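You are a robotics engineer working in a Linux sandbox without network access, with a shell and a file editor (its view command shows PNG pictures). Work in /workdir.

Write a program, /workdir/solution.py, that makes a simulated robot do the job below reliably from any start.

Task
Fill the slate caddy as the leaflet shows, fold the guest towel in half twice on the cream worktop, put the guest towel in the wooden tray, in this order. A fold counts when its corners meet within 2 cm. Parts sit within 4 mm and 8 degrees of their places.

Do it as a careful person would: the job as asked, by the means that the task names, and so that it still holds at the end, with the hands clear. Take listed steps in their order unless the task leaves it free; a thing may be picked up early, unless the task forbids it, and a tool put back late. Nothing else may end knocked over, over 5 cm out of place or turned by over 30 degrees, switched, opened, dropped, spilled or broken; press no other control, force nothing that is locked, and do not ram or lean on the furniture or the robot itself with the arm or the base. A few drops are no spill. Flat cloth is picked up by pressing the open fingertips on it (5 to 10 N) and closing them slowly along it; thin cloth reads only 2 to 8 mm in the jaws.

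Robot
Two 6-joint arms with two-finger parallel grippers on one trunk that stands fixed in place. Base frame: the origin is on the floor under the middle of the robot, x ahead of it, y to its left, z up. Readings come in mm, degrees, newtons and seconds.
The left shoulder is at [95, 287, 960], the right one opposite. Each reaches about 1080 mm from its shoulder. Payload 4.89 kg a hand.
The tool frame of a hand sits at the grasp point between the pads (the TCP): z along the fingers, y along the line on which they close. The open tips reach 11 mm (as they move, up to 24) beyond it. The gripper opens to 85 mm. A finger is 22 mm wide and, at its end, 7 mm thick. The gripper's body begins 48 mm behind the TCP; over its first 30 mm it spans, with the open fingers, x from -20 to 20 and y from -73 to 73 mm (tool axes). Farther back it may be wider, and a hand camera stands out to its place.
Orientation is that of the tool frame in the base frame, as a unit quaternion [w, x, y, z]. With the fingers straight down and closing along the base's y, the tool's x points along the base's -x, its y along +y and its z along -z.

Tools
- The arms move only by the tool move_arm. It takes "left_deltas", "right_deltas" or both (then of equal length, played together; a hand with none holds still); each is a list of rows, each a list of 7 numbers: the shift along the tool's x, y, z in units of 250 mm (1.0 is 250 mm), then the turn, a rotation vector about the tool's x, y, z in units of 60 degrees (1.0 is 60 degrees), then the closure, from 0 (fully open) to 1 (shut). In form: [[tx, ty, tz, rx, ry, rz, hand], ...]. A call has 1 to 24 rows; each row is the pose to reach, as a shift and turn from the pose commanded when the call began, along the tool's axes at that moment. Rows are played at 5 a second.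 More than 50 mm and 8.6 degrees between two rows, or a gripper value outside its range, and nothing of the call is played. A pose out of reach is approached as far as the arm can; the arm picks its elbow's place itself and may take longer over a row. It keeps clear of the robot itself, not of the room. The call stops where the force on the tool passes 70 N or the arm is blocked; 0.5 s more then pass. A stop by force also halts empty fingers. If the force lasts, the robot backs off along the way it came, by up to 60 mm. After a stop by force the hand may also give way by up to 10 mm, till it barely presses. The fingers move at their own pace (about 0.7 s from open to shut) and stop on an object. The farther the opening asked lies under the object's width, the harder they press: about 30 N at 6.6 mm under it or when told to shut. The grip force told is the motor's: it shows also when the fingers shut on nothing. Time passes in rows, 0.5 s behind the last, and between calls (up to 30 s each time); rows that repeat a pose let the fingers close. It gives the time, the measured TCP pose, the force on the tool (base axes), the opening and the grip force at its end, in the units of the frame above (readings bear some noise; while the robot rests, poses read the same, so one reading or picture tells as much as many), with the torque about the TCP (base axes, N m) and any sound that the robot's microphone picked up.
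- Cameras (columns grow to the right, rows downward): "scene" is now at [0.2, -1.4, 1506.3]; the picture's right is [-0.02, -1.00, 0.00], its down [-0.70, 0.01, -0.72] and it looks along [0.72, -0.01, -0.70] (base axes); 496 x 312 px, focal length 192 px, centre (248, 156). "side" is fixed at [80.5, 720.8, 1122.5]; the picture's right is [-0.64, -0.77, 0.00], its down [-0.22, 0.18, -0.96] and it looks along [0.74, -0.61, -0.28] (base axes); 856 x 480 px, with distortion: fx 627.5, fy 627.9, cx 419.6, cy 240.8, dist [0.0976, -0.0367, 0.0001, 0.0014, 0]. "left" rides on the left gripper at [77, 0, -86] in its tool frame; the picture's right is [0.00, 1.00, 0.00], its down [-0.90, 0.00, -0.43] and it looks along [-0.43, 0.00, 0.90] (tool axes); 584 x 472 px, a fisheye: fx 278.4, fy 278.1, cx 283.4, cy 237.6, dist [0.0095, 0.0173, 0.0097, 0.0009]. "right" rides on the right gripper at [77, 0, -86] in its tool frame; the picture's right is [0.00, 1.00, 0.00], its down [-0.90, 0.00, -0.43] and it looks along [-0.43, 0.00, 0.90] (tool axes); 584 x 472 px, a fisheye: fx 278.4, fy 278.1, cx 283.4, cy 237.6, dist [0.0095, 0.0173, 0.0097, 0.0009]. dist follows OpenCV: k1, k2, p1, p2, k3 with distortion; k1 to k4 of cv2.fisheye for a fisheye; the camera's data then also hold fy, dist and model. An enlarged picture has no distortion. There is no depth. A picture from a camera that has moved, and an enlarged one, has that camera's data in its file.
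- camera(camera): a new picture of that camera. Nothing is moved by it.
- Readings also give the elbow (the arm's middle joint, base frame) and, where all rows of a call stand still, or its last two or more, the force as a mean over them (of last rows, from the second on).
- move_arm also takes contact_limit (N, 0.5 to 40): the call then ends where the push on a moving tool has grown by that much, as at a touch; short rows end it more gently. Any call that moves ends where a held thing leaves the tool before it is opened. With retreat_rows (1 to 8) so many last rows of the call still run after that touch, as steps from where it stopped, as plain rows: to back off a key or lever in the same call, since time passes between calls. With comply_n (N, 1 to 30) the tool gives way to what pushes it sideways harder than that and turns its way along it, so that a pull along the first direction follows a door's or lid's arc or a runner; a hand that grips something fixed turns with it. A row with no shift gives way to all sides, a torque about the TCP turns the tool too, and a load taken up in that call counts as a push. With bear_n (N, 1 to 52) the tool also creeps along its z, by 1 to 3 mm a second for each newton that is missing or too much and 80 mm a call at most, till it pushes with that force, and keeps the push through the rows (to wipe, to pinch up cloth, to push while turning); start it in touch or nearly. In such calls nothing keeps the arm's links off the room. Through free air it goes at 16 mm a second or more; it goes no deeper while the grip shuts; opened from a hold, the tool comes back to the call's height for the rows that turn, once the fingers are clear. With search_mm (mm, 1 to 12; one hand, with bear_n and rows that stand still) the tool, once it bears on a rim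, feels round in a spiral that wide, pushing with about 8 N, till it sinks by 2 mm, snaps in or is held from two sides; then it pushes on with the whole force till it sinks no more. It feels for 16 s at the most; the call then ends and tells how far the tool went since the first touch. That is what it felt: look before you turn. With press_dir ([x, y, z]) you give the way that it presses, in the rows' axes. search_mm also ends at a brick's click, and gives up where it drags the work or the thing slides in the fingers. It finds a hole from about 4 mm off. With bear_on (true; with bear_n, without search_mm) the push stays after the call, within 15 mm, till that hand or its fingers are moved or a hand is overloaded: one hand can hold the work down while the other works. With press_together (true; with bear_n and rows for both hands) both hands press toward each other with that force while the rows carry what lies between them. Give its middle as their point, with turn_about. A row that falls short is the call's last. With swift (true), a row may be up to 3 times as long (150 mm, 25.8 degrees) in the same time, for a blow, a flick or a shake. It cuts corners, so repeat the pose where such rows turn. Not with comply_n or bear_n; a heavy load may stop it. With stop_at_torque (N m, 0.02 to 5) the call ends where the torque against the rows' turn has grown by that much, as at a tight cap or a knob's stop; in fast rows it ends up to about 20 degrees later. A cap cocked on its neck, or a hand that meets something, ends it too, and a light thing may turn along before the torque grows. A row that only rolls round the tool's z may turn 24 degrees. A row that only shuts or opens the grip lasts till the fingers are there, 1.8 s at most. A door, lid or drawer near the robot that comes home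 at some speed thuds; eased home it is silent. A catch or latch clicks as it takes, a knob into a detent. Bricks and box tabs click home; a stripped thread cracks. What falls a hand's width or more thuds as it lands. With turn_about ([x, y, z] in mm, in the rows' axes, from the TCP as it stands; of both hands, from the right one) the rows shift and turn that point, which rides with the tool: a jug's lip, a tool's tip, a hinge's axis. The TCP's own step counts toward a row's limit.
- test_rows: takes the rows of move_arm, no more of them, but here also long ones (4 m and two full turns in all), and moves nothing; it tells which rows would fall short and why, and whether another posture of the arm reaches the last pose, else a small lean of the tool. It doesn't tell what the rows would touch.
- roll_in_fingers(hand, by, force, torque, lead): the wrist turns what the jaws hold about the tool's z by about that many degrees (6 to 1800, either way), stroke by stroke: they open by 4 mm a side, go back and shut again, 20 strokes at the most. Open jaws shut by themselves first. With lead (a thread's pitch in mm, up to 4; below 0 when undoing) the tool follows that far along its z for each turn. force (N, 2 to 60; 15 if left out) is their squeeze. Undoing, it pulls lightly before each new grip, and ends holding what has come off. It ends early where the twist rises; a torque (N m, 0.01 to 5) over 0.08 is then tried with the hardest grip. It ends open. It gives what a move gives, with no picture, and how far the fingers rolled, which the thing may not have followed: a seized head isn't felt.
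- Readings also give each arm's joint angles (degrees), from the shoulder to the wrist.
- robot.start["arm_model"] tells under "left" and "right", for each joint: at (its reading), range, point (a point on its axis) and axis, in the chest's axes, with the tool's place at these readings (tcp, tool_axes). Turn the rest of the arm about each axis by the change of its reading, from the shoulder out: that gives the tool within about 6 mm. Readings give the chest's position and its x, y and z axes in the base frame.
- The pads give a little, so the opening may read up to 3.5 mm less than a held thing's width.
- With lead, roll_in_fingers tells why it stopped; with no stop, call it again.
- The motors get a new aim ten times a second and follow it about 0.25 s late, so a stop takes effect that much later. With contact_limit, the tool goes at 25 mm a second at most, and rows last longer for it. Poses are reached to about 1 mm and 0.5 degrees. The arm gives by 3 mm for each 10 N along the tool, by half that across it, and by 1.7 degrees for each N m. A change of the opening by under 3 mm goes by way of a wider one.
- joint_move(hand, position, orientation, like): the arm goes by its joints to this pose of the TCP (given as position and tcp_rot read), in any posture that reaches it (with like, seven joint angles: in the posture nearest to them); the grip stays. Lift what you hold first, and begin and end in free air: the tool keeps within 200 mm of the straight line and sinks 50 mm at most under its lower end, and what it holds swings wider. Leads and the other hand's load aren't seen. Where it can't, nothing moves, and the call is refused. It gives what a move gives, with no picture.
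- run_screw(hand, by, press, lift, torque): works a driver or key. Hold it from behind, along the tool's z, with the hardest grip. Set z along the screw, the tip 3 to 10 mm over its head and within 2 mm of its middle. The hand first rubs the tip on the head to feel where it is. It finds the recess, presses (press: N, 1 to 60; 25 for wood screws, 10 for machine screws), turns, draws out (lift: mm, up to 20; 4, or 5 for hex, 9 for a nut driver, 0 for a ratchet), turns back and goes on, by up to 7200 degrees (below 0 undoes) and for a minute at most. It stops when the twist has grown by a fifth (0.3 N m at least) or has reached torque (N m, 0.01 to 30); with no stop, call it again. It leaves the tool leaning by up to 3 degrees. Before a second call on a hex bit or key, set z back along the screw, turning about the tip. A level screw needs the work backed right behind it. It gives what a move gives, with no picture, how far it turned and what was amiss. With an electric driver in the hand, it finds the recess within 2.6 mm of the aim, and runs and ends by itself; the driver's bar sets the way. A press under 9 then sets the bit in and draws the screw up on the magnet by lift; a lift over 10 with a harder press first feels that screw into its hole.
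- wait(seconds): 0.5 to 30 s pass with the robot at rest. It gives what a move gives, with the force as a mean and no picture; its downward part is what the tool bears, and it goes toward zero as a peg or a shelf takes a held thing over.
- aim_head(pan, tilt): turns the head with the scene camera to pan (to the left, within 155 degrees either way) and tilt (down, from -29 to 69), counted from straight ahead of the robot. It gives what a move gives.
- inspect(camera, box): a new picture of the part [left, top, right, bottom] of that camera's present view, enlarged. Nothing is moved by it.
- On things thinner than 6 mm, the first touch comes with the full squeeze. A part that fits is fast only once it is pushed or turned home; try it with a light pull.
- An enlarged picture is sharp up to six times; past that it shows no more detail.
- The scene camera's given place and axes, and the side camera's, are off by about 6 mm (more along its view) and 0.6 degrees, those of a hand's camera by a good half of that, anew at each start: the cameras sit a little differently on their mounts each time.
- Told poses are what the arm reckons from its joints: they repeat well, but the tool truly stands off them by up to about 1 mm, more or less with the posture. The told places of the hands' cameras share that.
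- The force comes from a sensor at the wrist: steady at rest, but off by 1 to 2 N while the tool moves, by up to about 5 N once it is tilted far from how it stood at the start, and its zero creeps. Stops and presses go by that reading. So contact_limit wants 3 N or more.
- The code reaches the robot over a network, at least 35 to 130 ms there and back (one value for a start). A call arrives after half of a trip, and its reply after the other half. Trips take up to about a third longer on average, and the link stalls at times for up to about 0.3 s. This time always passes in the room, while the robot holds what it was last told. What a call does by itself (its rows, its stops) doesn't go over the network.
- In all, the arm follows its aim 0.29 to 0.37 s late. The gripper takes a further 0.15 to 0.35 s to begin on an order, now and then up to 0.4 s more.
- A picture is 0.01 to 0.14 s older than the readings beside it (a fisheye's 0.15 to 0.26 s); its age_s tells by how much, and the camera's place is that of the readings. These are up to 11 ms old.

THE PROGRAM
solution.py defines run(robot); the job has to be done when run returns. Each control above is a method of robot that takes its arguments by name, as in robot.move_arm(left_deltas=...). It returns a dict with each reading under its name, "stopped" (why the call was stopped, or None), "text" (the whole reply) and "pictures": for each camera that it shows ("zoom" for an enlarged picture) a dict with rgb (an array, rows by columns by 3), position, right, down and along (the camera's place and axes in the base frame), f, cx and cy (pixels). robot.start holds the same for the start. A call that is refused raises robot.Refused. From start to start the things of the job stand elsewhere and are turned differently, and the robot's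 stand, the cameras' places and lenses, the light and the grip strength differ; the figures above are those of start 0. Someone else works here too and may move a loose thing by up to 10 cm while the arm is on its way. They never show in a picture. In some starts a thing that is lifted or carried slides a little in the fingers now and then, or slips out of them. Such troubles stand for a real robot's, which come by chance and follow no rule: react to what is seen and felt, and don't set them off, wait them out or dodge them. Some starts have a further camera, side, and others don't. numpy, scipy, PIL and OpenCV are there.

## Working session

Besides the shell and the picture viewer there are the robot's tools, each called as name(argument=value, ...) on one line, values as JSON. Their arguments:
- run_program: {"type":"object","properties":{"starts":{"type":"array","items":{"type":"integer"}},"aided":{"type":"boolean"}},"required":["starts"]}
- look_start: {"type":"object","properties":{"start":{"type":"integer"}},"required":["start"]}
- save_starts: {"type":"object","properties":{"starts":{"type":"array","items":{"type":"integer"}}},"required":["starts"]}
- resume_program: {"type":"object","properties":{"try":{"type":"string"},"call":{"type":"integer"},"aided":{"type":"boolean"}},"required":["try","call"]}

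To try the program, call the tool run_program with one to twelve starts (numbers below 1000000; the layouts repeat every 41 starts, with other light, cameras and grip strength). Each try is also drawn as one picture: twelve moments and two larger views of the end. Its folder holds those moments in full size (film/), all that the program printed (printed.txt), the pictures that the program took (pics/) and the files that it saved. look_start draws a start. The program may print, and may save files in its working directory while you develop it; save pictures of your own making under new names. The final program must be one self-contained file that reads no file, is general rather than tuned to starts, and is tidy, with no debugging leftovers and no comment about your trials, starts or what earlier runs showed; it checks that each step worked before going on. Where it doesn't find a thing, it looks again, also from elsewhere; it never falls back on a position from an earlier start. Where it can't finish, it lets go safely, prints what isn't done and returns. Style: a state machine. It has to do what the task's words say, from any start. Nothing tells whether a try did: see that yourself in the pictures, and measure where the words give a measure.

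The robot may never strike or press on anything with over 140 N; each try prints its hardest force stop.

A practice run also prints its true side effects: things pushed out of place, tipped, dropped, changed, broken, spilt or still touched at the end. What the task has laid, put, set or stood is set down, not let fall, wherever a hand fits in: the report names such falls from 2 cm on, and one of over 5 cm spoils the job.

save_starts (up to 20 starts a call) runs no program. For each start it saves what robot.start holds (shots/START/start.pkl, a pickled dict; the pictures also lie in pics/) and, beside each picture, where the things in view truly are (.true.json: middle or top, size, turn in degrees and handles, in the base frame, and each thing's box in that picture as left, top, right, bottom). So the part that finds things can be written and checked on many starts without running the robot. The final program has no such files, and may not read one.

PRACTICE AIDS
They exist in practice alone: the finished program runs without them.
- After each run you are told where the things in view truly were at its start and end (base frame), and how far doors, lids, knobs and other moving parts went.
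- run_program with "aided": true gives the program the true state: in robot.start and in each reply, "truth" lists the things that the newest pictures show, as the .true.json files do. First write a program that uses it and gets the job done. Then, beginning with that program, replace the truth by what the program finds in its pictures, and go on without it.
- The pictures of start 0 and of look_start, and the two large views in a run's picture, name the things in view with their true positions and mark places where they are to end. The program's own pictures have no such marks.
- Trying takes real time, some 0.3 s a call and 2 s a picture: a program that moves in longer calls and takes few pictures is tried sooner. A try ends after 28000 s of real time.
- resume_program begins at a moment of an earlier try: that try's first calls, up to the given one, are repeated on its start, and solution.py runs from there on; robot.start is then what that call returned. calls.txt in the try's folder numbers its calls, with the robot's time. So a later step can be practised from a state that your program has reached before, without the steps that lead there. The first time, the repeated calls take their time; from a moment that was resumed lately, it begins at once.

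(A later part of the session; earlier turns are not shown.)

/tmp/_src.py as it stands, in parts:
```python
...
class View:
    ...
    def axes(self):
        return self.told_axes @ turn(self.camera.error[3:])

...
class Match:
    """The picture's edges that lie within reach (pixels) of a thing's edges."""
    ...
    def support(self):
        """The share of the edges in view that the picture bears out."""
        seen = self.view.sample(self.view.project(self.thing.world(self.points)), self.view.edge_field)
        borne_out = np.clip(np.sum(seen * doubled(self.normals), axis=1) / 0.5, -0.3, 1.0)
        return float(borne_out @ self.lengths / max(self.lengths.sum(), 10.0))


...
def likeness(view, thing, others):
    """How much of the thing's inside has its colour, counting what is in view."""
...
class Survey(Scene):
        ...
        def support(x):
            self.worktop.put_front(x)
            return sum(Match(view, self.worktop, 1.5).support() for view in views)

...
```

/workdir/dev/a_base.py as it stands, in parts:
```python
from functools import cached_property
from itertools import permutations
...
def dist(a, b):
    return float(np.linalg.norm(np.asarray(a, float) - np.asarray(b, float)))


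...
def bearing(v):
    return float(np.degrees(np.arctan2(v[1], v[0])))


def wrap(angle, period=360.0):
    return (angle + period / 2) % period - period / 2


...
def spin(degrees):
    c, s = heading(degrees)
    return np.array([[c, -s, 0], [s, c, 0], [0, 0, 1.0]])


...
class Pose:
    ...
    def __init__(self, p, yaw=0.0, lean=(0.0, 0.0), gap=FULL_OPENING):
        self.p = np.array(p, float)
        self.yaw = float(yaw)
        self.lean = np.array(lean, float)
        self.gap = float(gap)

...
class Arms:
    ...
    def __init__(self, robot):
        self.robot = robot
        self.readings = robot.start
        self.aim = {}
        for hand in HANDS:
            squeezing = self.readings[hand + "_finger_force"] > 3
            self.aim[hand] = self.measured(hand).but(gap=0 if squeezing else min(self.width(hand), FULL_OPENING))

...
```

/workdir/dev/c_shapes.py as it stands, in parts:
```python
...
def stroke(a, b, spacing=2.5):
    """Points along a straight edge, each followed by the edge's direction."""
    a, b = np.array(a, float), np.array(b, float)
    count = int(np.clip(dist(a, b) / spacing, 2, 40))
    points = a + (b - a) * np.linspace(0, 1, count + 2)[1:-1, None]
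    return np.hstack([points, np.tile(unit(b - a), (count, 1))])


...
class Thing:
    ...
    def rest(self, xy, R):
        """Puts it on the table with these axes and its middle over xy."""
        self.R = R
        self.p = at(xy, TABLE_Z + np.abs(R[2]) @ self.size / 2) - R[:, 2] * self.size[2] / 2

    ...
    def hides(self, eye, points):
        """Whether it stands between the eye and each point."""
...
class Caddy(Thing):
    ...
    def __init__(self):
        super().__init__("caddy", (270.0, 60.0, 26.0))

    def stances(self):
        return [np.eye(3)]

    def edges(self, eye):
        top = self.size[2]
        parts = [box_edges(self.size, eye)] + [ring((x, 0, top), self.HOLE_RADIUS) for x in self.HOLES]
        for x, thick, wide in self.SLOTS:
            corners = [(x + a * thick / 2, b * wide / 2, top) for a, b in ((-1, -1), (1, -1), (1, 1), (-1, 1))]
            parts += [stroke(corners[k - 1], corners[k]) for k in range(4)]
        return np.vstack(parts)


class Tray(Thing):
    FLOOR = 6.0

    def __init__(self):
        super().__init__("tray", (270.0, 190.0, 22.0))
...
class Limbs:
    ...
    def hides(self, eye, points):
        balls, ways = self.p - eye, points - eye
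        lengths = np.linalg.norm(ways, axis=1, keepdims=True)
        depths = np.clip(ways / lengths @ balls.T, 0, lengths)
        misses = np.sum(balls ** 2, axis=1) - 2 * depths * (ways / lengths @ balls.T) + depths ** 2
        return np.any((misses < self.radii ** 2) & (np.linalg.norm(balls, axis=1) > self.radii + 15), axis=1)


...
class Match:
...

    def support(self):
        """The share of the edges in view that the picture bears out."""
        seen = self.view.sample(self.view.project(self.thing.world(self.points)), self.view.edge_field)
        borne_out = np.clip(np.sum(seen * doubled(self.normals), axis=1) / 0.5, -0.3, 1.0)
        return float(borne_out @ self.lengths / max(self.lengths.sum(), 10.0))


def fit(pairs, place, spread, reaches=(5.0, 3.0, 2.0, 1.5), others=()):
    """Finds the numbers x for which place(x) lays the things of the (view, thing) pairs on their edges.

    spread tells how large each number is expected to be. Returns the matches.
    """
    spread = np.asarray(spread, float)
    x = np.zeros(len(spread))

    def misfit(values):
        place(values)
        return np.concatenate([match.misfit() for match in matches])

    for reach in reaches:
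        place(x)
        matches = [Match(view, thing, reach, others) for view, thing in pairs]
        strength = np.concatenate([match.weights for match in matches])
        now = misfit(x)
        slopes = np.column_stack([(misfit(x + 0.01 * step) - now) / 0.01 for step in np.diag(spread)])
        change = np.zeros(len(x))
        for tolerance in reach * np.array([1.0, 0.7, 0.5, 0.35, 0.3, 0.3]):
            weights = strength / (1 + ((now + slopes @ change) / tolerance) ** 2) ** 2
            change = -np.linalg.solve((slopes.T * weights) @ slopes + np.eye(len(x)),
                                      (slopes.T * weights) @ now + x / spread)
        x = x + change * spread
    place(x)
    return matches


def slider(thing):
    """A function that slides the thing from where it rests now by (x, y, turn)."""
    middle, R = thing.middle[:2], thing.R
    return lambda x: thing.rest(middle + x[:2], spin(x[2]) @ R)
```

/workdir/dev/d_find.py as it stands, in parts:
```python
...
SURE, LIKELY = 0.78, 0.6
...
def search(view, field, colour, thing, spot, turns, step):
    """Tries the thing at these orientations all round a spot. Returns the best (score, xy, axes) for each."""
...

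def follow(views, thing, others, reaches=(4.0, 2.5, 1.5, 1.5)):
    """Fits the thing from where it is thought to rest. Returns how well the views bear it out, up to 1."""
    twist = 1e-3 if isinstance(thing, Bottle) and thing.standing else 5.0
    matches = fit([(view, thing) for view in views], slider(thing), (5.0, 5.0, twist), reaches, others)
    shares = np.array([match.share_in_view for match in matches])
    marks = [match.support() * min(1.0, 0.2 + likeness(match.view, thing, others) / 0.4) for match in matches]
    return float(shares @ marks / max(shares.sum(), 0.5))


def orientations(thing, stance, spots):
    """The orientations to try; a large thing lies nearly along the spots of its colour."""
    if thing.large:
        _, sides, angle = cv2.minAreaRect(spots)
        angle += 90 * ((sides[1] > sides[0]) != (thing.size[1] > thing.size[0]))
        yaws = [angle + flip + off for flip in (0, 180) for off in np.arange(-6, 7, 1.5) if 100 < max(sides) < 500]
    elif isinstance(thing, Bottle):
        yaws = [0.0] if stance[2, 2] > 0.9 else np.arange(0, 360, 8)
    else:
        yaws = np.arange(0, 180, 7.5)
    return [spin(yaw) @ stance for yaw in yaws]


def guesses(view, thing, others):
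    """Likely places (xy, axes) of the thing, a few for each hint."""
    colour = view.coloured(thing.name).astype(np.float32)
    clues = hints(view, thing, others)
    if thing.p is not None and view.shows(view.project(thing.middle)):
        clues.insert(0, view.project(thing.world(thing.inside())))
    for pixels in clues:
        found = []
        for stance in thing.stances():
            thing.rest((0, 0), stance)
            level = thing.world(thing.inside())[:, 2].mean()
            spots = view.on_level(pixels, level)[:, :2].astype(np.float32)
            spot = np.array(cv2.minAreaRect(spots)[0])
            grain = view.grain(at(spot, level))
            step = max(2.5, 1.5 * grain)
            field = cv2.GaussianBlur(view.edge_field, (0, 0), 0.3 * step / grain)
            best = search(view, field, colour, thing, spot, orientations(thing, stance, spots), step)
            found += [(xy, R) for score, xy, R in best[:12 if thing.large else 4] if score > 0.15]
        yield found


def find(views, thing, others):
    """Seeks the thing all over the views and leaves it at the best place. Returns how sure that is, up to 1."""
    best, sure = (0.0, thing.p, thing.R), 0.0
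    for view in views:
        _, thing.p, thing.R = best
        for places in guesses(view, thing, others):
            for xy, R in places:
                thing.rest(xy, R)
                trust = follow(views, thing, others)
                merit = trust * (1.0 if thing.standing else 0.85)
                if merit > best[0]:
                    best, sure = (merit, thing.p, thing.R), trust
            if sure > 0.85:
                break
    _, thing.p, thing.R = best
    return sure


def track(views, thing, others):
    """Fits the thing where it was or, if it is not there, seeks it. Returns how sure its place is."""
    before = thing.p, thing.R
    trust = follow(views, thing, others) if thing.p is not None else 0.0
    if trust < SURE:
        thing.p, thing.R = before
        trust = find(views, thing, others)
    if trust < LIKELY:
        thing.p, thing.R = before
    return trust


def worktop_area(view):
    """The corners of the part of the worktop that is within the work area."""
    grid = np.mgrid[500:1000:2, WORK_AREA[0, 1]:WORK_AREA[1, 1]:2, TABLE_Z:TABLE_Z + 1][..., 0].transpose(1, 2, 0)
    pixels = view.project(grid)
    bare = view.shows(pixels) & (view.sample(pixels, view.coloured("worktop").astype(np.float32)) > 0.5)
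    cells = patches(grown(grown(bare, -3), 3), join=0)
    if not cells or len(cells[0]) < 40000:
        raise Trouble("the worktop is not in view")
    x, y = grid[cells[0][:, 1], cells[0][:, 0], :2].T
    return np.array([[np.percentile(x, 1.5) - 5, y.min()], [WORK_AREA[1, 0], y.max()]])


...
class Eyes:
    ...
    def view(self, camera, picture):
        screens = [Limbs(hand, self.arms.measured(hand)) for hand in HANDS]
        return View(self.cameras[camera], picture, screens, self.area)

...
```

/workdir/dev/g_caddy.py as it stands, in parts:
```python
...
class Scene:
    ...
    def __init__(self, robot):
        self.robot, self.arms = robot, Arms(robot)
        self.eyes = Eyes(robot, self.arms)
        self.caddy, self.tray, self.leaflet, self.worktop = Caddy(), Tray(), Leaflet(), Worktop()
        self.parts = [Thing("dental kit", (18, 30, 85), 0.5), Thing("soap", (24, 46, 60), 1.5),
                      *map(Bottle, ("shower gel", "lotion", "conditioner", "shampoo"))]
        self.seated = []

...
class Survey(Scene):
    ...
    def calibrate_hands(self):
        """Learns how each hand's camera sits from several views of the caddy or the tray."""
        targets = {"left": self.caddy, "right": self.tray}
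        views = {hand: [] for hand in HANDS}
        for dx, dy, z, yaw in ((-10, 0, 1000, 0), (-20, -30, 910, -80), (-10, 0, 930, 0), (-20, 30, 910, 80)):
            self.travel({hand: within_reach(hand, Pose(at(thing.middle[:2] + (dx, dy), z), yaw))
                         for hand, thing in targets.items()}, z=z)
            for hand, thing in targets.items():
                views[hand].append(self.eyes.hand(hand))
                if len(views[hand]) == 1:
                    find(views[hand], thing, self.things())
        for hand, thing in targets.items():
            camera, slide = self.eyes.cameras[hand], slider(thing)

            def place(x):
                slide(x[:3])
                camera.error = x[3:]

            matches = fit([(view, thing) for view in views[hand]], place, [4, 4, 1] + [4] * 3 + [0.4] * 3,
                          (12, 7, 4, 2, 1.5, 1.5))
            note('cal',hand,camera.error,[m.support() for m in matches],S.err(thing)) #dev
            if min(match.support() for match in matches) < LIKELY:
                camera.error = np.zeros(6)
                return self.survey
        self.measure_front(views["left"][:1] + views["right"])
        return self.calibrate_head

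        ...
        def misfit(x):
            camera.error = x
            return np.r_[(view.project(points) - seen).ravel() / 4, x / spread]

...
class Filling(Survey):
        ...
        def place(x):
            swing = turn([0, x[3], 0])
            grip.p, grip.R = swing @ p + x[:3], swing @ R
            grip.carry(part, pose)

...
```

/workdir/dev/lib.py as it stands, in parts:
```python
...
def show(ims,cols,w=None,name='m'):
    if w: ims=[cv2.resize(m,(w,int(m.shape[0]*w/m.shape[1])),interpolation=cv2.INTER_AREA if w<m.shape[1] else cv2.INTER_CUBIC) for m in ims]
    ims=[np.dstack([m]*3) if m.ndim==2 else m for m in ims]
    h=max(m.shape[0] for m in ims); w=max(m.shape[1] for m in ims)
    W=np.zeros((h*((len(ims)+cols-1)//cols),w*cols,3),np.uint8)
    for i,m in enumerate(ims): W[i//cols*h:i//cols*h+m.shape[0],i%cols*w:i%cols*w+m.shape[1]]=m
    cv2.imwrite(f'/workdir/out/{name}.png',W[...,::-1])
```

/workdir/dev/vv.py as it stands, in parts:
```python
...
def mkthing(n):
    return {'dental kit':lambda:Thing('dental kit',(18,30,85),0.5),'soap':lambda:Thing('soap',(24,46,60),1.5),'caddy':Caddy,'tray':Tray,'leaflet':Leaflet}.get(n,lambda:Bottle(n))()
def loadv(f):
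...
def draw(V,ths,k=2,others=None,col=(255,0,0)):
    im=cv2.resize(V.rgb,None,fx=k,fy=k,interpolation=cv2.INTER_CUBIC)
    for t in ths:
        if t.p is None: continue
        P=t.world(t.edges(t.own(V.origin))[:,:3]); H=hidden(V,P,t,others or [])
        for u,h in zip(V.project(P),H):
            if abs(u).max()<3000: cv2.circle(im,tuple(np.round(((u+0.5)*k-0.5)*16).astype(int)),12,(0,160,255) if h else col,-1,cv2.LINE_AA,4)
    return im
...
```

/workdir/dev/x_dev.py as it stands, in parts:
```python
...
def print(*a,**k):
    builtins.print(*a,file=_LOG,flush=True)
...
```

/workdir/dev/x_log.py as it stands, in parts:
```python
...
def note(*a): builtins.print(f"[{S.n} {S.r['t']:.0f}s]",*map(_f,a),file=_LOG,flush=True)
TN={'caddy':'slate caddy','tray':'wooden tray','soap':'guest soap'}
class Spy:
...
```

View /workdir/out/m.png

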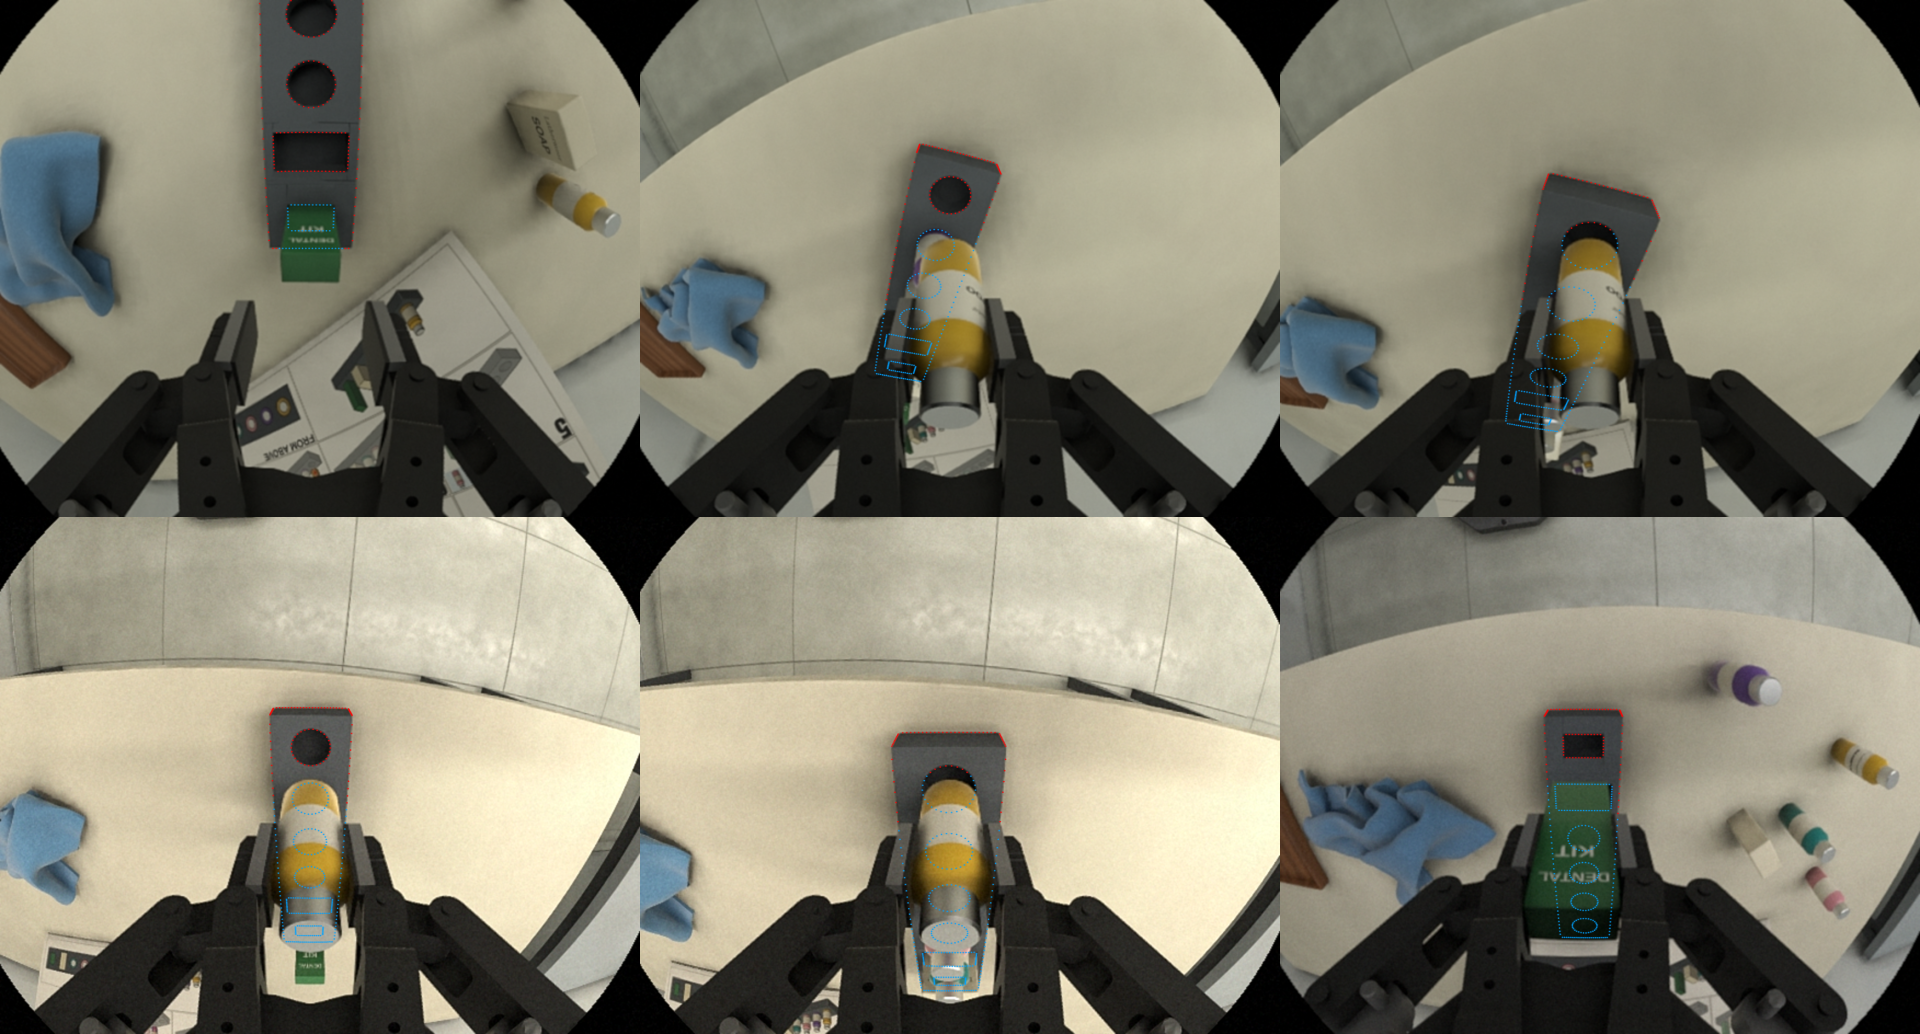

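```bash
cd /workdir; python3 - <<'EOF'
import re
p='dev/c_shapes.py'; s=open(p).read()
s=s.replace('''        super().__init__("caddy", (270.0, 60.0, 26.0))

    def stances(self):
        return [np.eye(3)]
''','''        super().__init__("caddy", (270.0, 60.0, 26.0))
        self.load = []

    def stances(self):
        return [np.eye(3)]

    def seat(self, index):
        """Where the foot of a part belongs, counted from the slots, in its own axes."""
        return np.array([([x for x, _, _ in self.SLOTS] + list(self.HOLES))[index], 0, self.FLOOR])

    def fill(self, seats):
        """Notes the parts that ride in it, given by their seats."""
        self.load = [copy(part) for part in seats.values()]
        for index, part in zip(seats, self.load):
            part.p, part.R = self.seat(index), np.eye(3)
''')
s=s.replace('''            parts += [stroke(corners[k - 1], corners[k]) for k in range(4)]
        return np.vstack(parts)


class Tray''','''            parts += [stroke(corners[k - 1], corners[k]) for k in range(4)]
        edges = np.vstack(parts)
        for part in self.load:
            edges = edges[~part.hides(eye, edges[:, :3])]
        return edges


class Tray''')
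open(p,'w').write(s)
p='dev/a_base.py'; s=open(p).read()
s=s.replace('from functools import','from collections import Counter\nfrom copy import copy\nfrom functools import')
open(p,'w').write(s)
p='dev/d_find.py'; s=open(p).read()
s=s.replace('''def follow(views, thing, others, reaches=(4.0, 2.5, 1.5, 1.5)):
    """Fits the thing from where it is thought to rest. Returns how well the views bear it out, up to 1."""''','''def follow(views, thing, others, reaches=(4.0, 2.5, 1.5, 1.5), least=0.5):
    """Fits the thing from where it is thought to rest. Returns how well the views bear it out, up to 1.

    The mark is lowered where less than the share least of the thing is in view.
    """''')
s=s.replace('max(shares.sum(), 0.5))','max(shares.sum(), least))')
s=s.replace('''def guesses(view, thing, others):
    """Likely places (xy, axes) of the thing, a few for each hint."""''','''def guesses(view, thing, others, way):
    """Likely places (xy, axes) of the thing, a few for each hint; its x points roughly along way, if that is given."""''')
s=s.replace('''            best = search(view, field, colour, thing, spot, orientations(thing, stance, spots), step)''','''            turns = [R for R in orientations(thing, stance, spots) if way is None or R[:, 0] @ way > 0]
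            best = search(view, field, colour, thing, spot, turns, step)''')
s=s.replace('''def find(views, thing, others):''','''def find(views, thing, others, way=None):''').replace('guesses(view, thing, others):\n            for xy','guesses(view, thing, others, way):\n            for xy')
a=s.index('def track('); b=s.index('def worktop_area')
s=s[:a]+'''def track(views, thing, others):
    """Fits the thing where it was or, if it is not there, seeks it. Returns how sure its place is."""
    before = thing.p, thing.R
    best = (0.0, *before)
    for reaches in ((3.0, 2.0, 1.5, 1.5), (10.0, 6.0, 3.0, 2.0, 1.5)):
        if before[0] is not None and best[0] < 0.88:
            thing.p, thing.R = before
            trust = follow(views, thing, others, reaches, least=0.12 if thing.large else 0.4)
            if trust > best[0] + 0.03:
                best = (trust, thing.p, thing.R)
    if best[0] < SURE:
        thing.p, thing.R = before
        trust = find(views, thing, others, thing.R[:, 0] if thing.large and thing.p is not None else None)
        if trust > best[0] + 0.03:
            best = (trust, thing.p, thing.R)
    thing.p, thing.R = best[1:] if best[0] >= LIKELY else before
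    return best[0]


'''+s[b:]
open(p,'w').write(s)
EOF
cat > /tmp/a.py <<'EOF'
from vv import *
import glob
order=['dental kit','soap','shower gel','lotion','conditioner','shampoo']
for f in sorted(glob.glob('/workdir/runs/024_start*/v*.pkl')):
    v,T,d=loadv(f)
    kind,name=d['tag'].split(' ',1)
    if kind=='hover': continue
    k=order.index(name)+(kind=='seated')
    C=T['caddy']; tc=d['truth']['slate caddy']
    R=min((spin(tc['yaw']+90+a) for a in(0,180)),key=lambda R:dist(T['dental kit'].p[:2],tc['centre'][:2]+111*R[:2,0]))
    C.rest(tc['centre'][:2],R); C.fill({i:T[order[i]] for i in range(k)})
    others=[t for n,t in T.items() if n not in order[:k]]
    t0=time.time(); tr=track([v],C,others)
    print(f[14:],d['tag'],round(tr,2),(C.middle-tc['centre']).round(1)[:2],round(wrap(bearing(C.R[:,1])-tc['yaw'],180),1),round(time.time()-t0,2))
EOF
dev/py /tmp/a.py
```

```text
024_start0/v001.pkl insert dental kit 1.0 [-0.8  0.1] 0.3 0.07
024_start0/v002.pkl insert dental kit 1.0 [-0.8  0.3] 0.3 0.06
024_start0/v003.pkl seated dental kit 1.0 [-0.7  0.1] 0.3 0.06
024_start0/v004.pkl insert soap 1.0 [-0.9  0.1] 0.3 0.06
024_start0/v005.pkl insert soap 1.0 [-0.8  0.1] 0.3 0.06
024_start0/v006.pkl seated soap 1.0 [-0.8  0. ] 0.3 0.06
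024_start0/v007.pkl insert shower gel 1.0 [-0.7  0. ] 0.3 0.06
024_start0/v008.pkl insert shower gel 1.0 [-0.8 -0.2] 0.3 0.06
024_start0/v009.pkl seated shower gel 1.0 [-0.9 -0. ] 0.3 0.06
024_start0/v010.pkl insert lotion 1.0 [-0.6 -0.3] 0.3 0.06
024_start0/v011.pkl insert lotion 1.0 [-0.7 -0.3] 0.3 0.06
024_start0/v012.pkl seated lotion 1.0 [-0.1 -0. ] -0.0 0.06
024_start0/v013.pkl insert conditioner 1.0 [ 0.1 -0.2] -0.0 0.06
024_start0/v014.pkl insert conditioner 1.0 [-0.1 -0.2] 0.1 0.06
024_start0/v015.pkl seated conditioner 1.0 [-0.1 -0.2] 0.0 0.06
024_start0/v016.pkl insert shampoo 1.0 [ 0.2 -0.5] -0.1 0.06
024_start0/v017.pkl insert shampoo 1.0 [ 0.2 -0.4] -0.0 0.06
024_start0/v018.pkl seated shampoo 0.9 [-28.2  -2.3] 0.0 0.35
024_start1/v001.pkl insert dental kit 1.0 [1.2 0.5] -0.8 0.06
024_start1/v002.pkl insert dental kit 1.0 [1.1 0.8] -0.8 0.06
024_start1/v003.pkl seated dental kit 1.0 [1.  0.8] -0.9 0.06
024_start1/v004.pkl insert soap 1.0 [0.4 0.5] -0.8 0.06
024_start1/v005.pkl insert soap 1.0 [0.9 0.6] -0.8 0.06
024_start1/v006.pkl seated soap 0.61 [ 68.4 -54.7] -6.5 0.54
024_start1/v007.pkl insert shower gel 1.0 [-0.   0.5] -0.1 0.06
024_start1/v008.pkl insert shower gel 0.99 [-0.   0.5] -0.1 0.06
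024_start1/v009.pkl seated shower gel 0.99 [-0.2  0.3] -0.1 0.06
024_start1/v010.pkl insert lotion 1.0 [-0.   0.2] -0.1 0.06
024_start1/v011.pkl insert lotion 1.0 [-0.5  0.2] -0.1 0.06
024_start1/v012.pkl seated lotion 0.99 [-0.3  0.1] -0.1 0.06
024_start1/v013.pkl insert conditioner 1.0 [-0.1  0.1] -0.1 0.06
024_start1/v014.pkl insert conditioner 1.0 [-0.2  0.1] -0.1 0.06
024_start1/v015.pkl seated conditioner 1.0 [-0.4  0. ] -0.1 0.06
024_start1/v016.pkl insert shampoo 1.0 [-0.1 -0.1] -0.0 0.06
024_start1/v017.pkl insert shampoo 1.0 [-0.2 -0.2] -0.1 0.06
024_start1/v018.pkl seated shampoo 0.87 [ 0.3 -0.5] 0.2 0.08
024_start5/v001.pkl insert dental kit 1.0 [-0.6 -0.6] -0.0 0.06
024_start5/v002.pkl insert dental kit 0.99 [-0.5 -0.5] 0.1 0.06
024_start5/v003.pkl seated dental kit 1.0 [-0.5 -0.7] 0.1 0.06
024_start5/v004.pkl insert soap 0.79 [-0.7 -0.8] -0.1 1.05
024_start5/v005.pkl insert soap 0.6 [-0.8 -0.4] 0.1 0.77
024_start8/v001.pkl insert dental kit 1.0 [-0.5 -0.1] -0.4 0.06
024_start8/v002.pkl insert dental kit 1.0 [-0.8 -0.1] -0.5 0.06
024_start8/v003.pkl seated dental kit 1.0 [-0.5  0.1] -0.1 0.05
024_start8/v004.pkl insert soap 1.0 [-0.2 -0. ] -0.1 0.06
024_start8/v005.pkl insert soap 1.0 [-0.4 -0.1] -0.1 0.06
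024_start8/v006.pkl seated soap 1.0 [-0.2  0.2] -0.1 0.06
024_start8/v007.pkl insert shower gel 1.0 [-0.1 -0. ] -0.1 0.06
024_start8/v008.pkl insert shower gel 1.0 [-0.2 -0. ] -0.1 0.06
024_start8/v009.pkl seated shower gel 1.0 [-0.  -0.1] -0.1 0.06
024_start8/v010.pkl insert lotion 1.0 [0.2 0.1] -0.1 0.06
024_start8/v011.pkl insert lotion 0.97 [ 0.2 -0.1] -0.1 0.06
024_start8/v012.pkl seated lotion 1.0 [ 0.2 -0.3] -0.2 0.06
024_start8/v013.pkl insert conditioner 1.0 [-0.   0.4] -0.1 0.06
024_start8/v014.pkl insert conditioner 0.87 [-0.   0.5] -0.1 0.07
024_start8/v015.pkl seated conditioner 0.85 [-3.8  0.7] 1.8 0.34
024_start8/v016.pkl insert shampoo 1.0 [0.4 0.7] -0.1 0.06
024_start8/v017.pkl insert shampoo 1.0 [0.5 0.7] -0.1 0.06
024_start8/v018.pkl seated shampoo 1.0 [0.3 0.8] -0.1 0.06
```

```bash
cd /workdir; cat > /tmp/a.py <<'EOF'
from vv import *
order=['dental kit','soap','shower gel','lotion','conditioner','shampoo']
ims=[]
for f in ['024_start0/v018','024_start8/v015','024_start8/v014','024_start5/v004']:
    v,T,d=loadv(f'/workdir/runs/{f}.pkl')
    kind,name=d['tag'].split(' ',1)
    k=order.index(name)+(kind=='seated')
    C=T['caddy']; tc=d['truth']['slate caddy']
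    R=min((spin(tc['yaw']+90+a) for a in(0,180)),key=lambda R:dist(T['dental kit'].p[:2],tc['centre'][:2]+111*R[:2,0]))
    C.rest(tc['centre'][:2],R); C.fill({i:T[order[i]] for i in range(k)})
    others=[t for n,t in T.items() if n not in order[:k]]
    m=Match(v,C,1.5,others); print(f,m.support(),m.share_in_view,likeness(v,C,others))
    ims.append(draw(v,[C],others=others))
show(ims,2,900)
EOF
dev/py /tmp/a.py
```

```text
024_start0/v018 1.0 0.9828195013353433 0.02631578966975212
024_start8/v015 0.9999999999999998 0.8500261310748531 0.18421052396297455
024_start8/v014 1.0 0.33378632345345066 0.26923078298568726
024_start5/v004 0.9958796807716084 0.5523876579420663 0.3851562440395355
```

View /workdir/out/m.png

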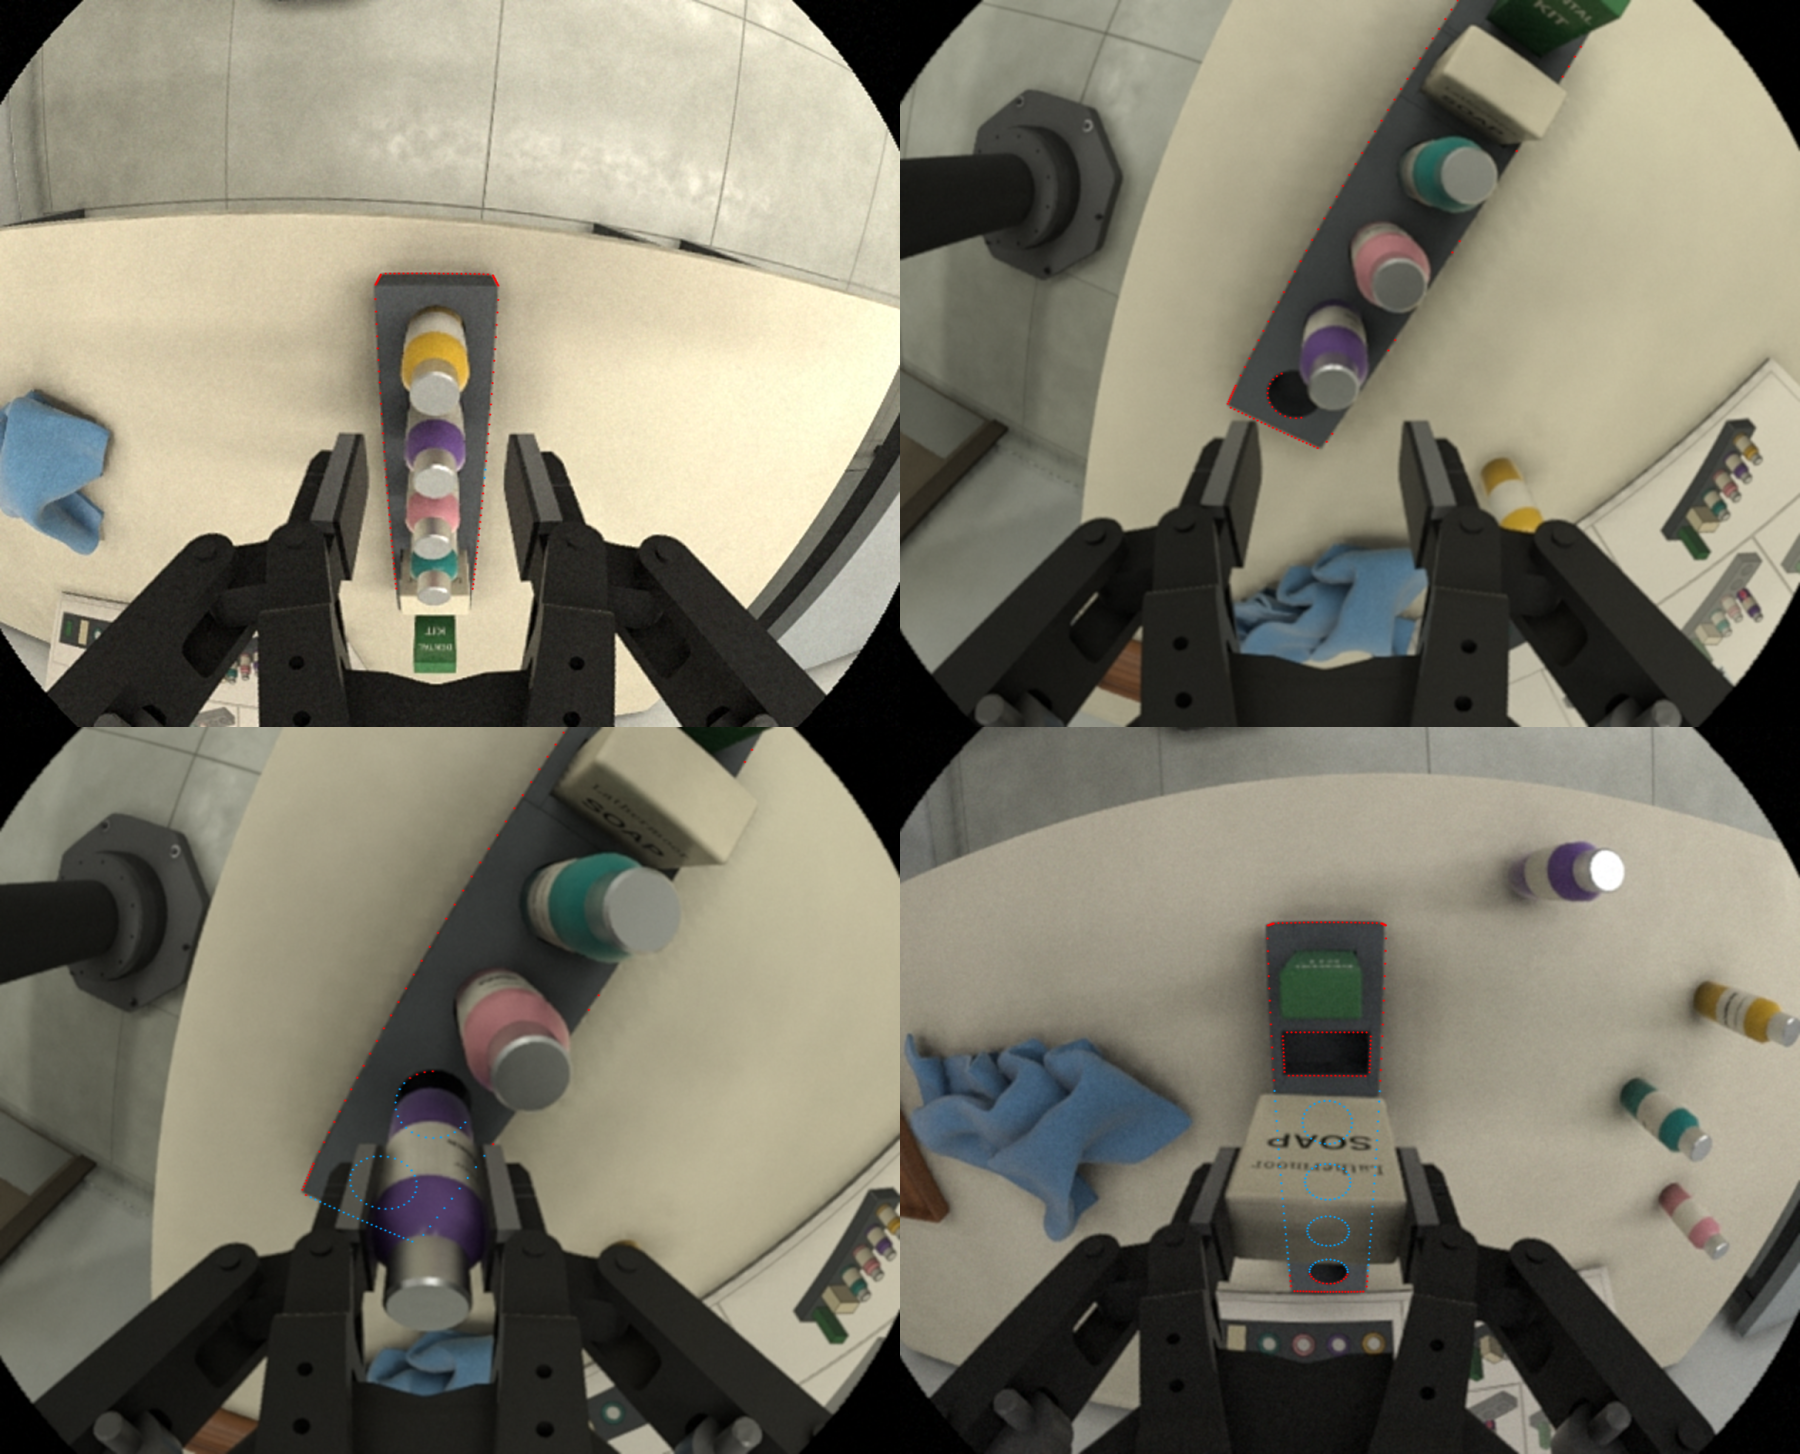

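```bash
cd /workdir; python3 - <<'EOF'
p='dev/c_shapes.py'; s=open(p).read()
s=s.replace('''            edges = edges[~part.hides(eye, edges[:, :3])]
        return edges
''','''            edges = edges[~part.hides(eye, edges[:, :3])]
        return edges

    def inside(self):
        return np.mgrid[-120:121:30, -26:27:52, 24:25].reshape(3, -1).T
''')
open(p,'w').write(s)
EOF
cat > /tmp/a.py <<'EOF'
from vv import *
import glob
order=['dental kit','soap','shower gel','lotion','conditioner','shampoo']
for f in sorted(glob.glob('/workdir/runs/024_start*/v*.pkl')):
    v,T,d=loadv(f)
    kind,name=d['tag'].split(' ',1)
    if kind=='hover' or 'start5/v005' in f: continue
    k=order.index(name)+(kind=='seated')
    C=T['caddy']; tc=d['truth']['slate caddy']
    R=min((spin(tc['yaw']+90+a) for a in(0,180)),key=lambda R:dist(T['dental kit'].p[:2],tc['centre'][:2]+111*R[:2,0]))
    C.fill({i:T[order[i]] for i in range(k)})
    others=[t for n,t in T.items() if n not in order[:k]]
    out=[]
    for sh,dy in (((0,0),0),((4,3),2),((30,-50),10)):
        C.rest(np.array(tc['centre'][:2])+sh,spin(dy)@R)
        tr=track([v],C,others); out.append((round(tr,2),round(dist(C.middle,tc['centre']),1),round(wrap(bearing(C.R[:,1])-tc['yaw'],180),1)))
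    C.rest(tc['centre'][:2],R)
    if max(o[1] for o in out)>1.5 or min(o[0] for o in out)<0.9: print(f[14:],d['tag'],round(likeness(v,C,others),2),out)
EOF
dev/py /tmp/a.py
```

```text
024_start0/v001.pkl insert dental kit 0.96 [(1.0, 0.8, 0.3), (1.0, 0.8, 0.3), (0.8, 5.6, 3.2)]
024_start0/v002.pkl insert dental kit 0.95 [(1.0, 0.9, 0.3), (1.0, 0.9, 0.3), (0.75, 87.3, 0.3)]
024_start0/v003.pkl seated dental kit 0.96 [(1.0, 0.7, 0.3), (1.0, 0.7, 0.3), (0.73, 87.4, 0.2)]
024_start0/v006.pkl seated soap 0.8 [(1.0, 0.8, 0.3), (0.9, 4.6, 0.3), (1.0, 0.8, 0.3)]
024_start0/v007.pkl insert shower gel 0.96 [(1.0, 0.7, 0.3), (0.94, 4.4, 0.3), (1.0, 0.7, 0.3)]
024_start0/v011.pkl insert lotion 0.95 [(1.0, 0.8, 0.3), (1.0, 0.8, 0.4), (0.75, 44.8, 0.3)]
024_start0/v012.pkl seated lotion 0.76 [(1.0, 0.1, -0.0), (0.96, 4.0, 0.0), (1.0, 0.1, -0.0)]
024_start0/v013.pkl insert conditioner 0.93 [(1.0, 0.3, -0.0), (0.99, 2.5, 0.0), (0.51, 58.3, 10.0)]
024_start0/v014.pkl insert conditioner 0.93 [(1.0, 0.2, 0.1), (1.0, 0.2, 0.1), (0.49, 58.3, 10.0)]
024_start0/v015.pkl seated conditioner 0.76 [(1.0, 0.2, 0.0), (0.98, 2.1, 0.1), (1.0, 0.2, 0.0)]
024_start0/v016.pkl insert shampoo 0.9 [(1.0, 0.5, -0.1), (0.95, 6.3, -0.1), (0.6, 58.3, 10.0)]
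024_start0/v017.pkl insert shampoo 0.64 [(1.0, 0.4, -0.0), (1.0, 3.6, 0.9), (0.67, 231.9, 45.3)]
024_start0/v018.pkl seated shampoo 0.76 [(1.0, 0.3, 0.0), (0.99, 6.7, 0.1), (1.0, 0.3, 0.0)]
024_start1/v001.pkl insert dental kit 0.96 [(1.0, 1.3, -0.8), (1.0, 1.3, -0.8), (0.98, 3.2, 1.1)]
024_start1/v002.pkl insert dental kit 0.95 [(1.0, 1.3, -0.8), (1.0, 1.3, -0.8), (0.72, 48.2, -2.8)]
024_start1/v004.pkl insert soap 0.95 [(1.0, 0.7, -0.8), (1.0, 0.7, -0.8), (0.87, 0.7, -0.8)]
024_start1/v005.pkl insert soap 0.94 [(1.0, 1.1, -0.8), (1.0, 1.1, -0.8), (0.65, 44.4, -0.8)]
024_start1/v006.pkl seated soap 0.5 [(0.98, 1.0, -0.1), (0.98, 1.0, -0.1), (0.83, 43.5, -0.1)]
024_start1/v007.pkl insert shower gel 0.97 [(1.0, 0.5, -0.1), (1.0, 0.5, -0.1), (0.89, 43.6, -0.1)]
024_start1/v008.pkl insert shower gel 0.96 [(0.99, 0.5, -0.1), (0.99, 0.5, -0.1), (1.0, 44.3, -0.1)]
024_start1/v011.pkl insert lotion 0.95 [(1.0, 0.6, -0.1), (1.0, 0.6, -0.1), (0.8, 40.3, 0.0)]
024_start1/v013.pkl insert conditioner 0.94 [(1.0, 0.2, -0.1), (1.0, 0.2, -0.1), (0.79, 43.8, 0.2)]
024_start1/v014.pkl insert conditioner 0.81 [(1.0, 0.2, -0.1), (1.0, 0.2, -0.1), (0.45, 58.3, 10.0)]
024_start1/v016.pkl insert shampoo 0.94 [(1.0, 0.2, -0.0), (1.0, 0.1, 0.0), (0.62, 395.3, 59.6)]
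024_start1/v017.pkl insert shampoo 0.88 [(1.0, 0.3, -0.1), (1.0, 0.2, -0.0), (0.53, 58.3, 10.0)]
024_start5/v001.pkl insert dental kit 0.92 [(1.0, 0.9, -0.0), (1.0, 0.7, 0.1), (0.31, 58.3, 10.0)]
024_start5/v002.pkl insert dental kit 0.9 [(0.99, 0.7, 0.1), (0.99, 0.7, 0.1), (0.12, 58.3, 10.0)]
024_start5/v003.pkl seated dental kit 0.94 [(1.0, 0.8, 0.1), (0.89, 6.0, 0.1), (1.0, 0.8, 0.1)]
024_start5/v004.pkl insert soap 0.85 [(1.0, 0.9, 0.1), (1.0, 0.9, 0.1), (0.58, 58.3, 10.0)]
024_start8/v001.pkl insert dental kit 0.96 [(1.0, 0.5, -0.4), (0.97, 2.5, -0.0), (1.0, 0.5, -0.4)]
024_start8/v002.pkl insert dental kit 0.95 [(1.0, 0.8, -0.5), (1.0, 0.8, -0.5), (0.81, 46.8, -2.6)]
024_start8/v003.pkl seated dental kit 0.96 [(1.0, 0.5, -0.1), (0.97, 3.8, 2.5), (1.0, 0.5, -0.1)]
024_start8/v006.pkl seated soap 0.81 [(1.0, 0.3, -0.1), (1.0, 0.3, -0.1), (0.97, 43.8, -0.1)]
024_start8/v007.pkl insert shower gel 0.97 [(1.0, 0.1, -0.1), (0.88, 1.0, 2.9), (0.9, 44.1, -0.1)]
024_start8/v008.pkl insert shower gel 0.95 [(1.0, 0.2, -0.1), (1.0, 0.2, -0.1), (1.0, 44.1, -0.1)]
024_start8/v009.pkl seated shower gel 0.83 [(1.0, 0.1, -0.1), (1.0, 0.1, -0.1), (0.92, 44.2, -0.1)]
024_start8/v010.pkl insert lotion 0.96 [(1.0, 0.2, -0.1), (0.97, 2.7, 1.0), (1.0, 0.2, -0.1)]
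024_start8/v014.pkl insert conditioner 0.73 [(1.0, 0.5, -0.1), (1.0, 0.5, -0.1), (0.62, 344.6, 5.3)]
024_start8/v015.pkl seated conditioner 0.78 [(1.0, 0.6, -0.1), (1.0, 0.6, -0.1), (0.94, 89.1, -0.1)]
024_start8/v017.pkl insert shampoo 0.73 [(1.0, 0.9, -0.1), (1.0, 0.9, -0.1), (0.85, 0.9, -0.1)]
```

```bash
cd /workdir; python3 - <<'EOF'
p='dev/c_shapes.py'; s=open(p).read()
s=s.replace('''    def support(self):
        """The share''','''    def snugness(self):
        """The share of the edges in view that lie on the picture's to a fraction of a pixel."""
        return float(self.weights @ np.exp(-self.misfit() ** 2) / max(self.lengths.sum(), 10.0))

    def support(self):
        """The share''')
s=s.replace('''def slider(thing):''','''def refit(pairs, place, spread, others=()):
    """Like fit, for things that have moved little if at all: keeps the snuggest of a near and a far search."""
    best = (-1.0, None, None)
    for reaches in ((2.5, 1.5, 1.5), (6.0, 4.0, 2.5, 1.5, 1.5), (13.0, 9.0, 6.0, 3.0, 2.0, 1.5)):
        x, matches = fit(pairs, place, spread, reaches, others)
        snugness = np.mean([match.snugness() for match in matches])
        if snugness > best[0] + 0.01:
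            best = (snugness, x, matches)
    place(best[1])
    return best[1:]


def slider(thing):''')
s=s.replace('''    spread tells how large each number is expected to be. Returns the matches.''','''    spread tells how large each number is expected to be. Returns x and the matches.''')
s=s.replace('''    place(x)
    return matches

''','''    place(x)
    return x, matches

''')
s=s.replace('def fit(pairs, place, spread, reaches=(5.0, 3.0, 2.0, 1.5), others=()):','def fit(pairs, place, spread, reaches=(4.0, 2.5, 1.5, 1.5), others=()):')
open(p,'w').write(s)
p='dev/d_find.py'; s=open(p).read()
a=s.index('def follow('); b=s.index('def orientations')
s=s[:a]+'''def follow(views, thing, others, fitter=refit, least=0.15):
    """Fits the thing from where it is thought to rest. Returns how well the views bear it out, up to 1.

    The mark is lowered where less than the share least of the thing is in view.
    """
    twist = 1e-3 if isinstance(thing, Bottle) and thing.standing else 5.0
    _, matches = fitter([(view, thing) for view in views], slider(thing), (5.0, 5.0, twist), others=others)
    shares = np.array([match.share_in_view for match in matches])
    marks = [match.support() * min(1.0, 0.2 + likeness(match.view, thing, others) / 0.4) for match in matches]
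    return float(shares @ marks / max(shares.sum(), least))


'''+s[b:]
s=s.replace('''                trust = follow(views, thing, others)
                merit''','''                trust = follow(views, thing, others, fit, least=0.5)
                merit''')
a=s.index('def track('); b=s.index('def worktop_area')
s=s[:a]+'''def track(views, thing, others):
    """Fits the thing where it was or, if it is not there, seeks it. Returns how sure its place is."""
    before = thing.p, thing.R
    best = (follow(views, thing, others, least=0.4) if thing.p is not None else 0.0, thing.p, thing.R)
    if best[0] < (0.93 if thing.large else SURE):
        thing.p, thing.R = before
        trust = find(views, thing, others, thing.R[:, 0] if thing.large and thing.p is not None else None)
        if trust > best[0] + 0.02:
            best = (trust, thing.p, thing.R)
    thing.p, thing.R = best[1:] if best[0] >= LIKELY else before
    return best[0]


'''+s[b:]
open(p,'w').write(s)
p='dev/g_caddy.py'; s=open(p).read()
s=s.replace('matches = fit(','_, matches = fit(')
open(p,'w').write(s)
EOF
sed -i 's/tr=track(\[v\],C,others)/tr=follow([v],C,others)/; s/if max(o\[1\] for o in out)>1.5 or min(o\[0\] for o in out)<0.9/if max(o[1] for o in out[:2])>1.5 or min(o[0] for o in out[:2])<0.95 or max(o[0] for o in out[2:])>0.85/; s/((30,-50),10))/((30,-50),10),(44*R[:2,0],0),(-44*R[:2,0],0))/' /tmp/a.py; dev/py /tmp/a.py
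```

```text
024_start0/v005.pkl insert soap 0.94 [(1.0, 0.8, 0.3), (1.0, 0.8, 0.3), (0.07, 54.4, 12.0), (0.99, 43.2, 0.3), (0.73, 44.9, 0.3)]
024_start0/v006.pkl seated soap 0.8 [(1.0, 0.8, 0.3), (1.0, 0.8, 0.3), (0.07, 51.5, 8.9), (0.83, 43.2, 0.3), (0.96, 44.8, 0.3)]
024_start0/v007.pkl insert shower gel 0.96 [(1.0, 0.7, 0.3), (1.0, 0.7, 0.3), (0.07, 55.9, 9.6), (0.87, 43.2, 0.3), (0.96, 44.8, 0.3)]
024_start0/v008.pkl insert shower gel 0.95 [(1.0, 0.9, 0.3), (1.0, 0.9, 0.3), (0.04, 69.4, 0.4), (0.83, 43.1, 0.3), (1.0, 44.9, 0.3)]
024_start0/v009.pkl seated shower gel 0.86 [(1.0, 0.9, 0.3), (1.0, 0.9, 0.3), (0.06, 57.8, 8.2), (0.78, 43.0, 0.2), (0.95, 45.0, 0.3)]
024_start1/v005.pkl insert soap 0.94 [(1.0, 1.1, -0.8), (1.0, 1.1, -0.8), (0.18, 51.8, 17.7), (0.97, 44.4, -0.8), (0.68, 43.6, -0.8)]
024_start1/v006.pkl seated soap 0.5 [(0.98, 1.0, -0.1), (0.98, 1.0, -0.1), (0.07, 62.2, 9.9), (0.83, 43.5, -0.1), (0.88, 44.5, -0.1)]
024_start1/v007.pkl insert shower gel 0.97 [(1.0, 0.5, -0.1), (1.0, 0.5, -0.1), (0.07, 55.7, 12.1), (0.89, 43.6, -0.1), (0.96, 44.4, -0.1)]
024_start1/v008.pkl insert shower gel 0.96 [(0.99, 0.5, -0.1), (0.99, 0.5, -0.1), (0.04, 57.2, 8.4), (0.83, 43.7, -0.1), (1.0, 44.3, -0.1)]
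024_start1/v009.pkl seated shower gel 0.81 [(0.99, 0.4, -0.1), (0.99, 0.4, -0.1), (0.05, 57.8, 10.0), (0.8, 43.6, -0.1), (0.93, 44.4, -0.1)]
024_start8/v005.pkl insert soap 0.94 [(1.0, 0.4, -0.1), (1.0, 0.4, -0.1), (0.0, 56.2, 11.2), (0.96, 43.8, -0.1), (0.73, 44.2, -0.1)]
024_start8/v006.pkl seated soap 0.81 [(1.0, 0.3, -0.1), (1.0, 0.3, -0.1), (0.15, 65.2, 16.2), (0.84, 44.2, -0.1), (0.97, 43.8, -0.1)]
024_start8/v007.pkl insert shower gel 0.97 [(1.0, 0.1, -0.1), (1.0, 0.1, -0.1), (0.08, 60.0, 10.8), (0.88, 43.9, -0.1), (0.9, 44.1, -0.1)]
024_start8/v008.pkl insert shower gel 0.95 [(1.0, 0.2, -0.1), (1.0, 0.2, -0.1), (0.05, 58.9, 10.3), (0.82, 44.0, -0.1), (1.0, 44.1, -0.1)]
024_start8/v009.pkl seated shower gel 0.83 [(1.0, 0.1, -0.1), (1.0, 0.1, -0.1), (0.13, 59.7, 9.9), (0.8, 43.8, -0.1), (0.92, 44.2, -0.1)]
```

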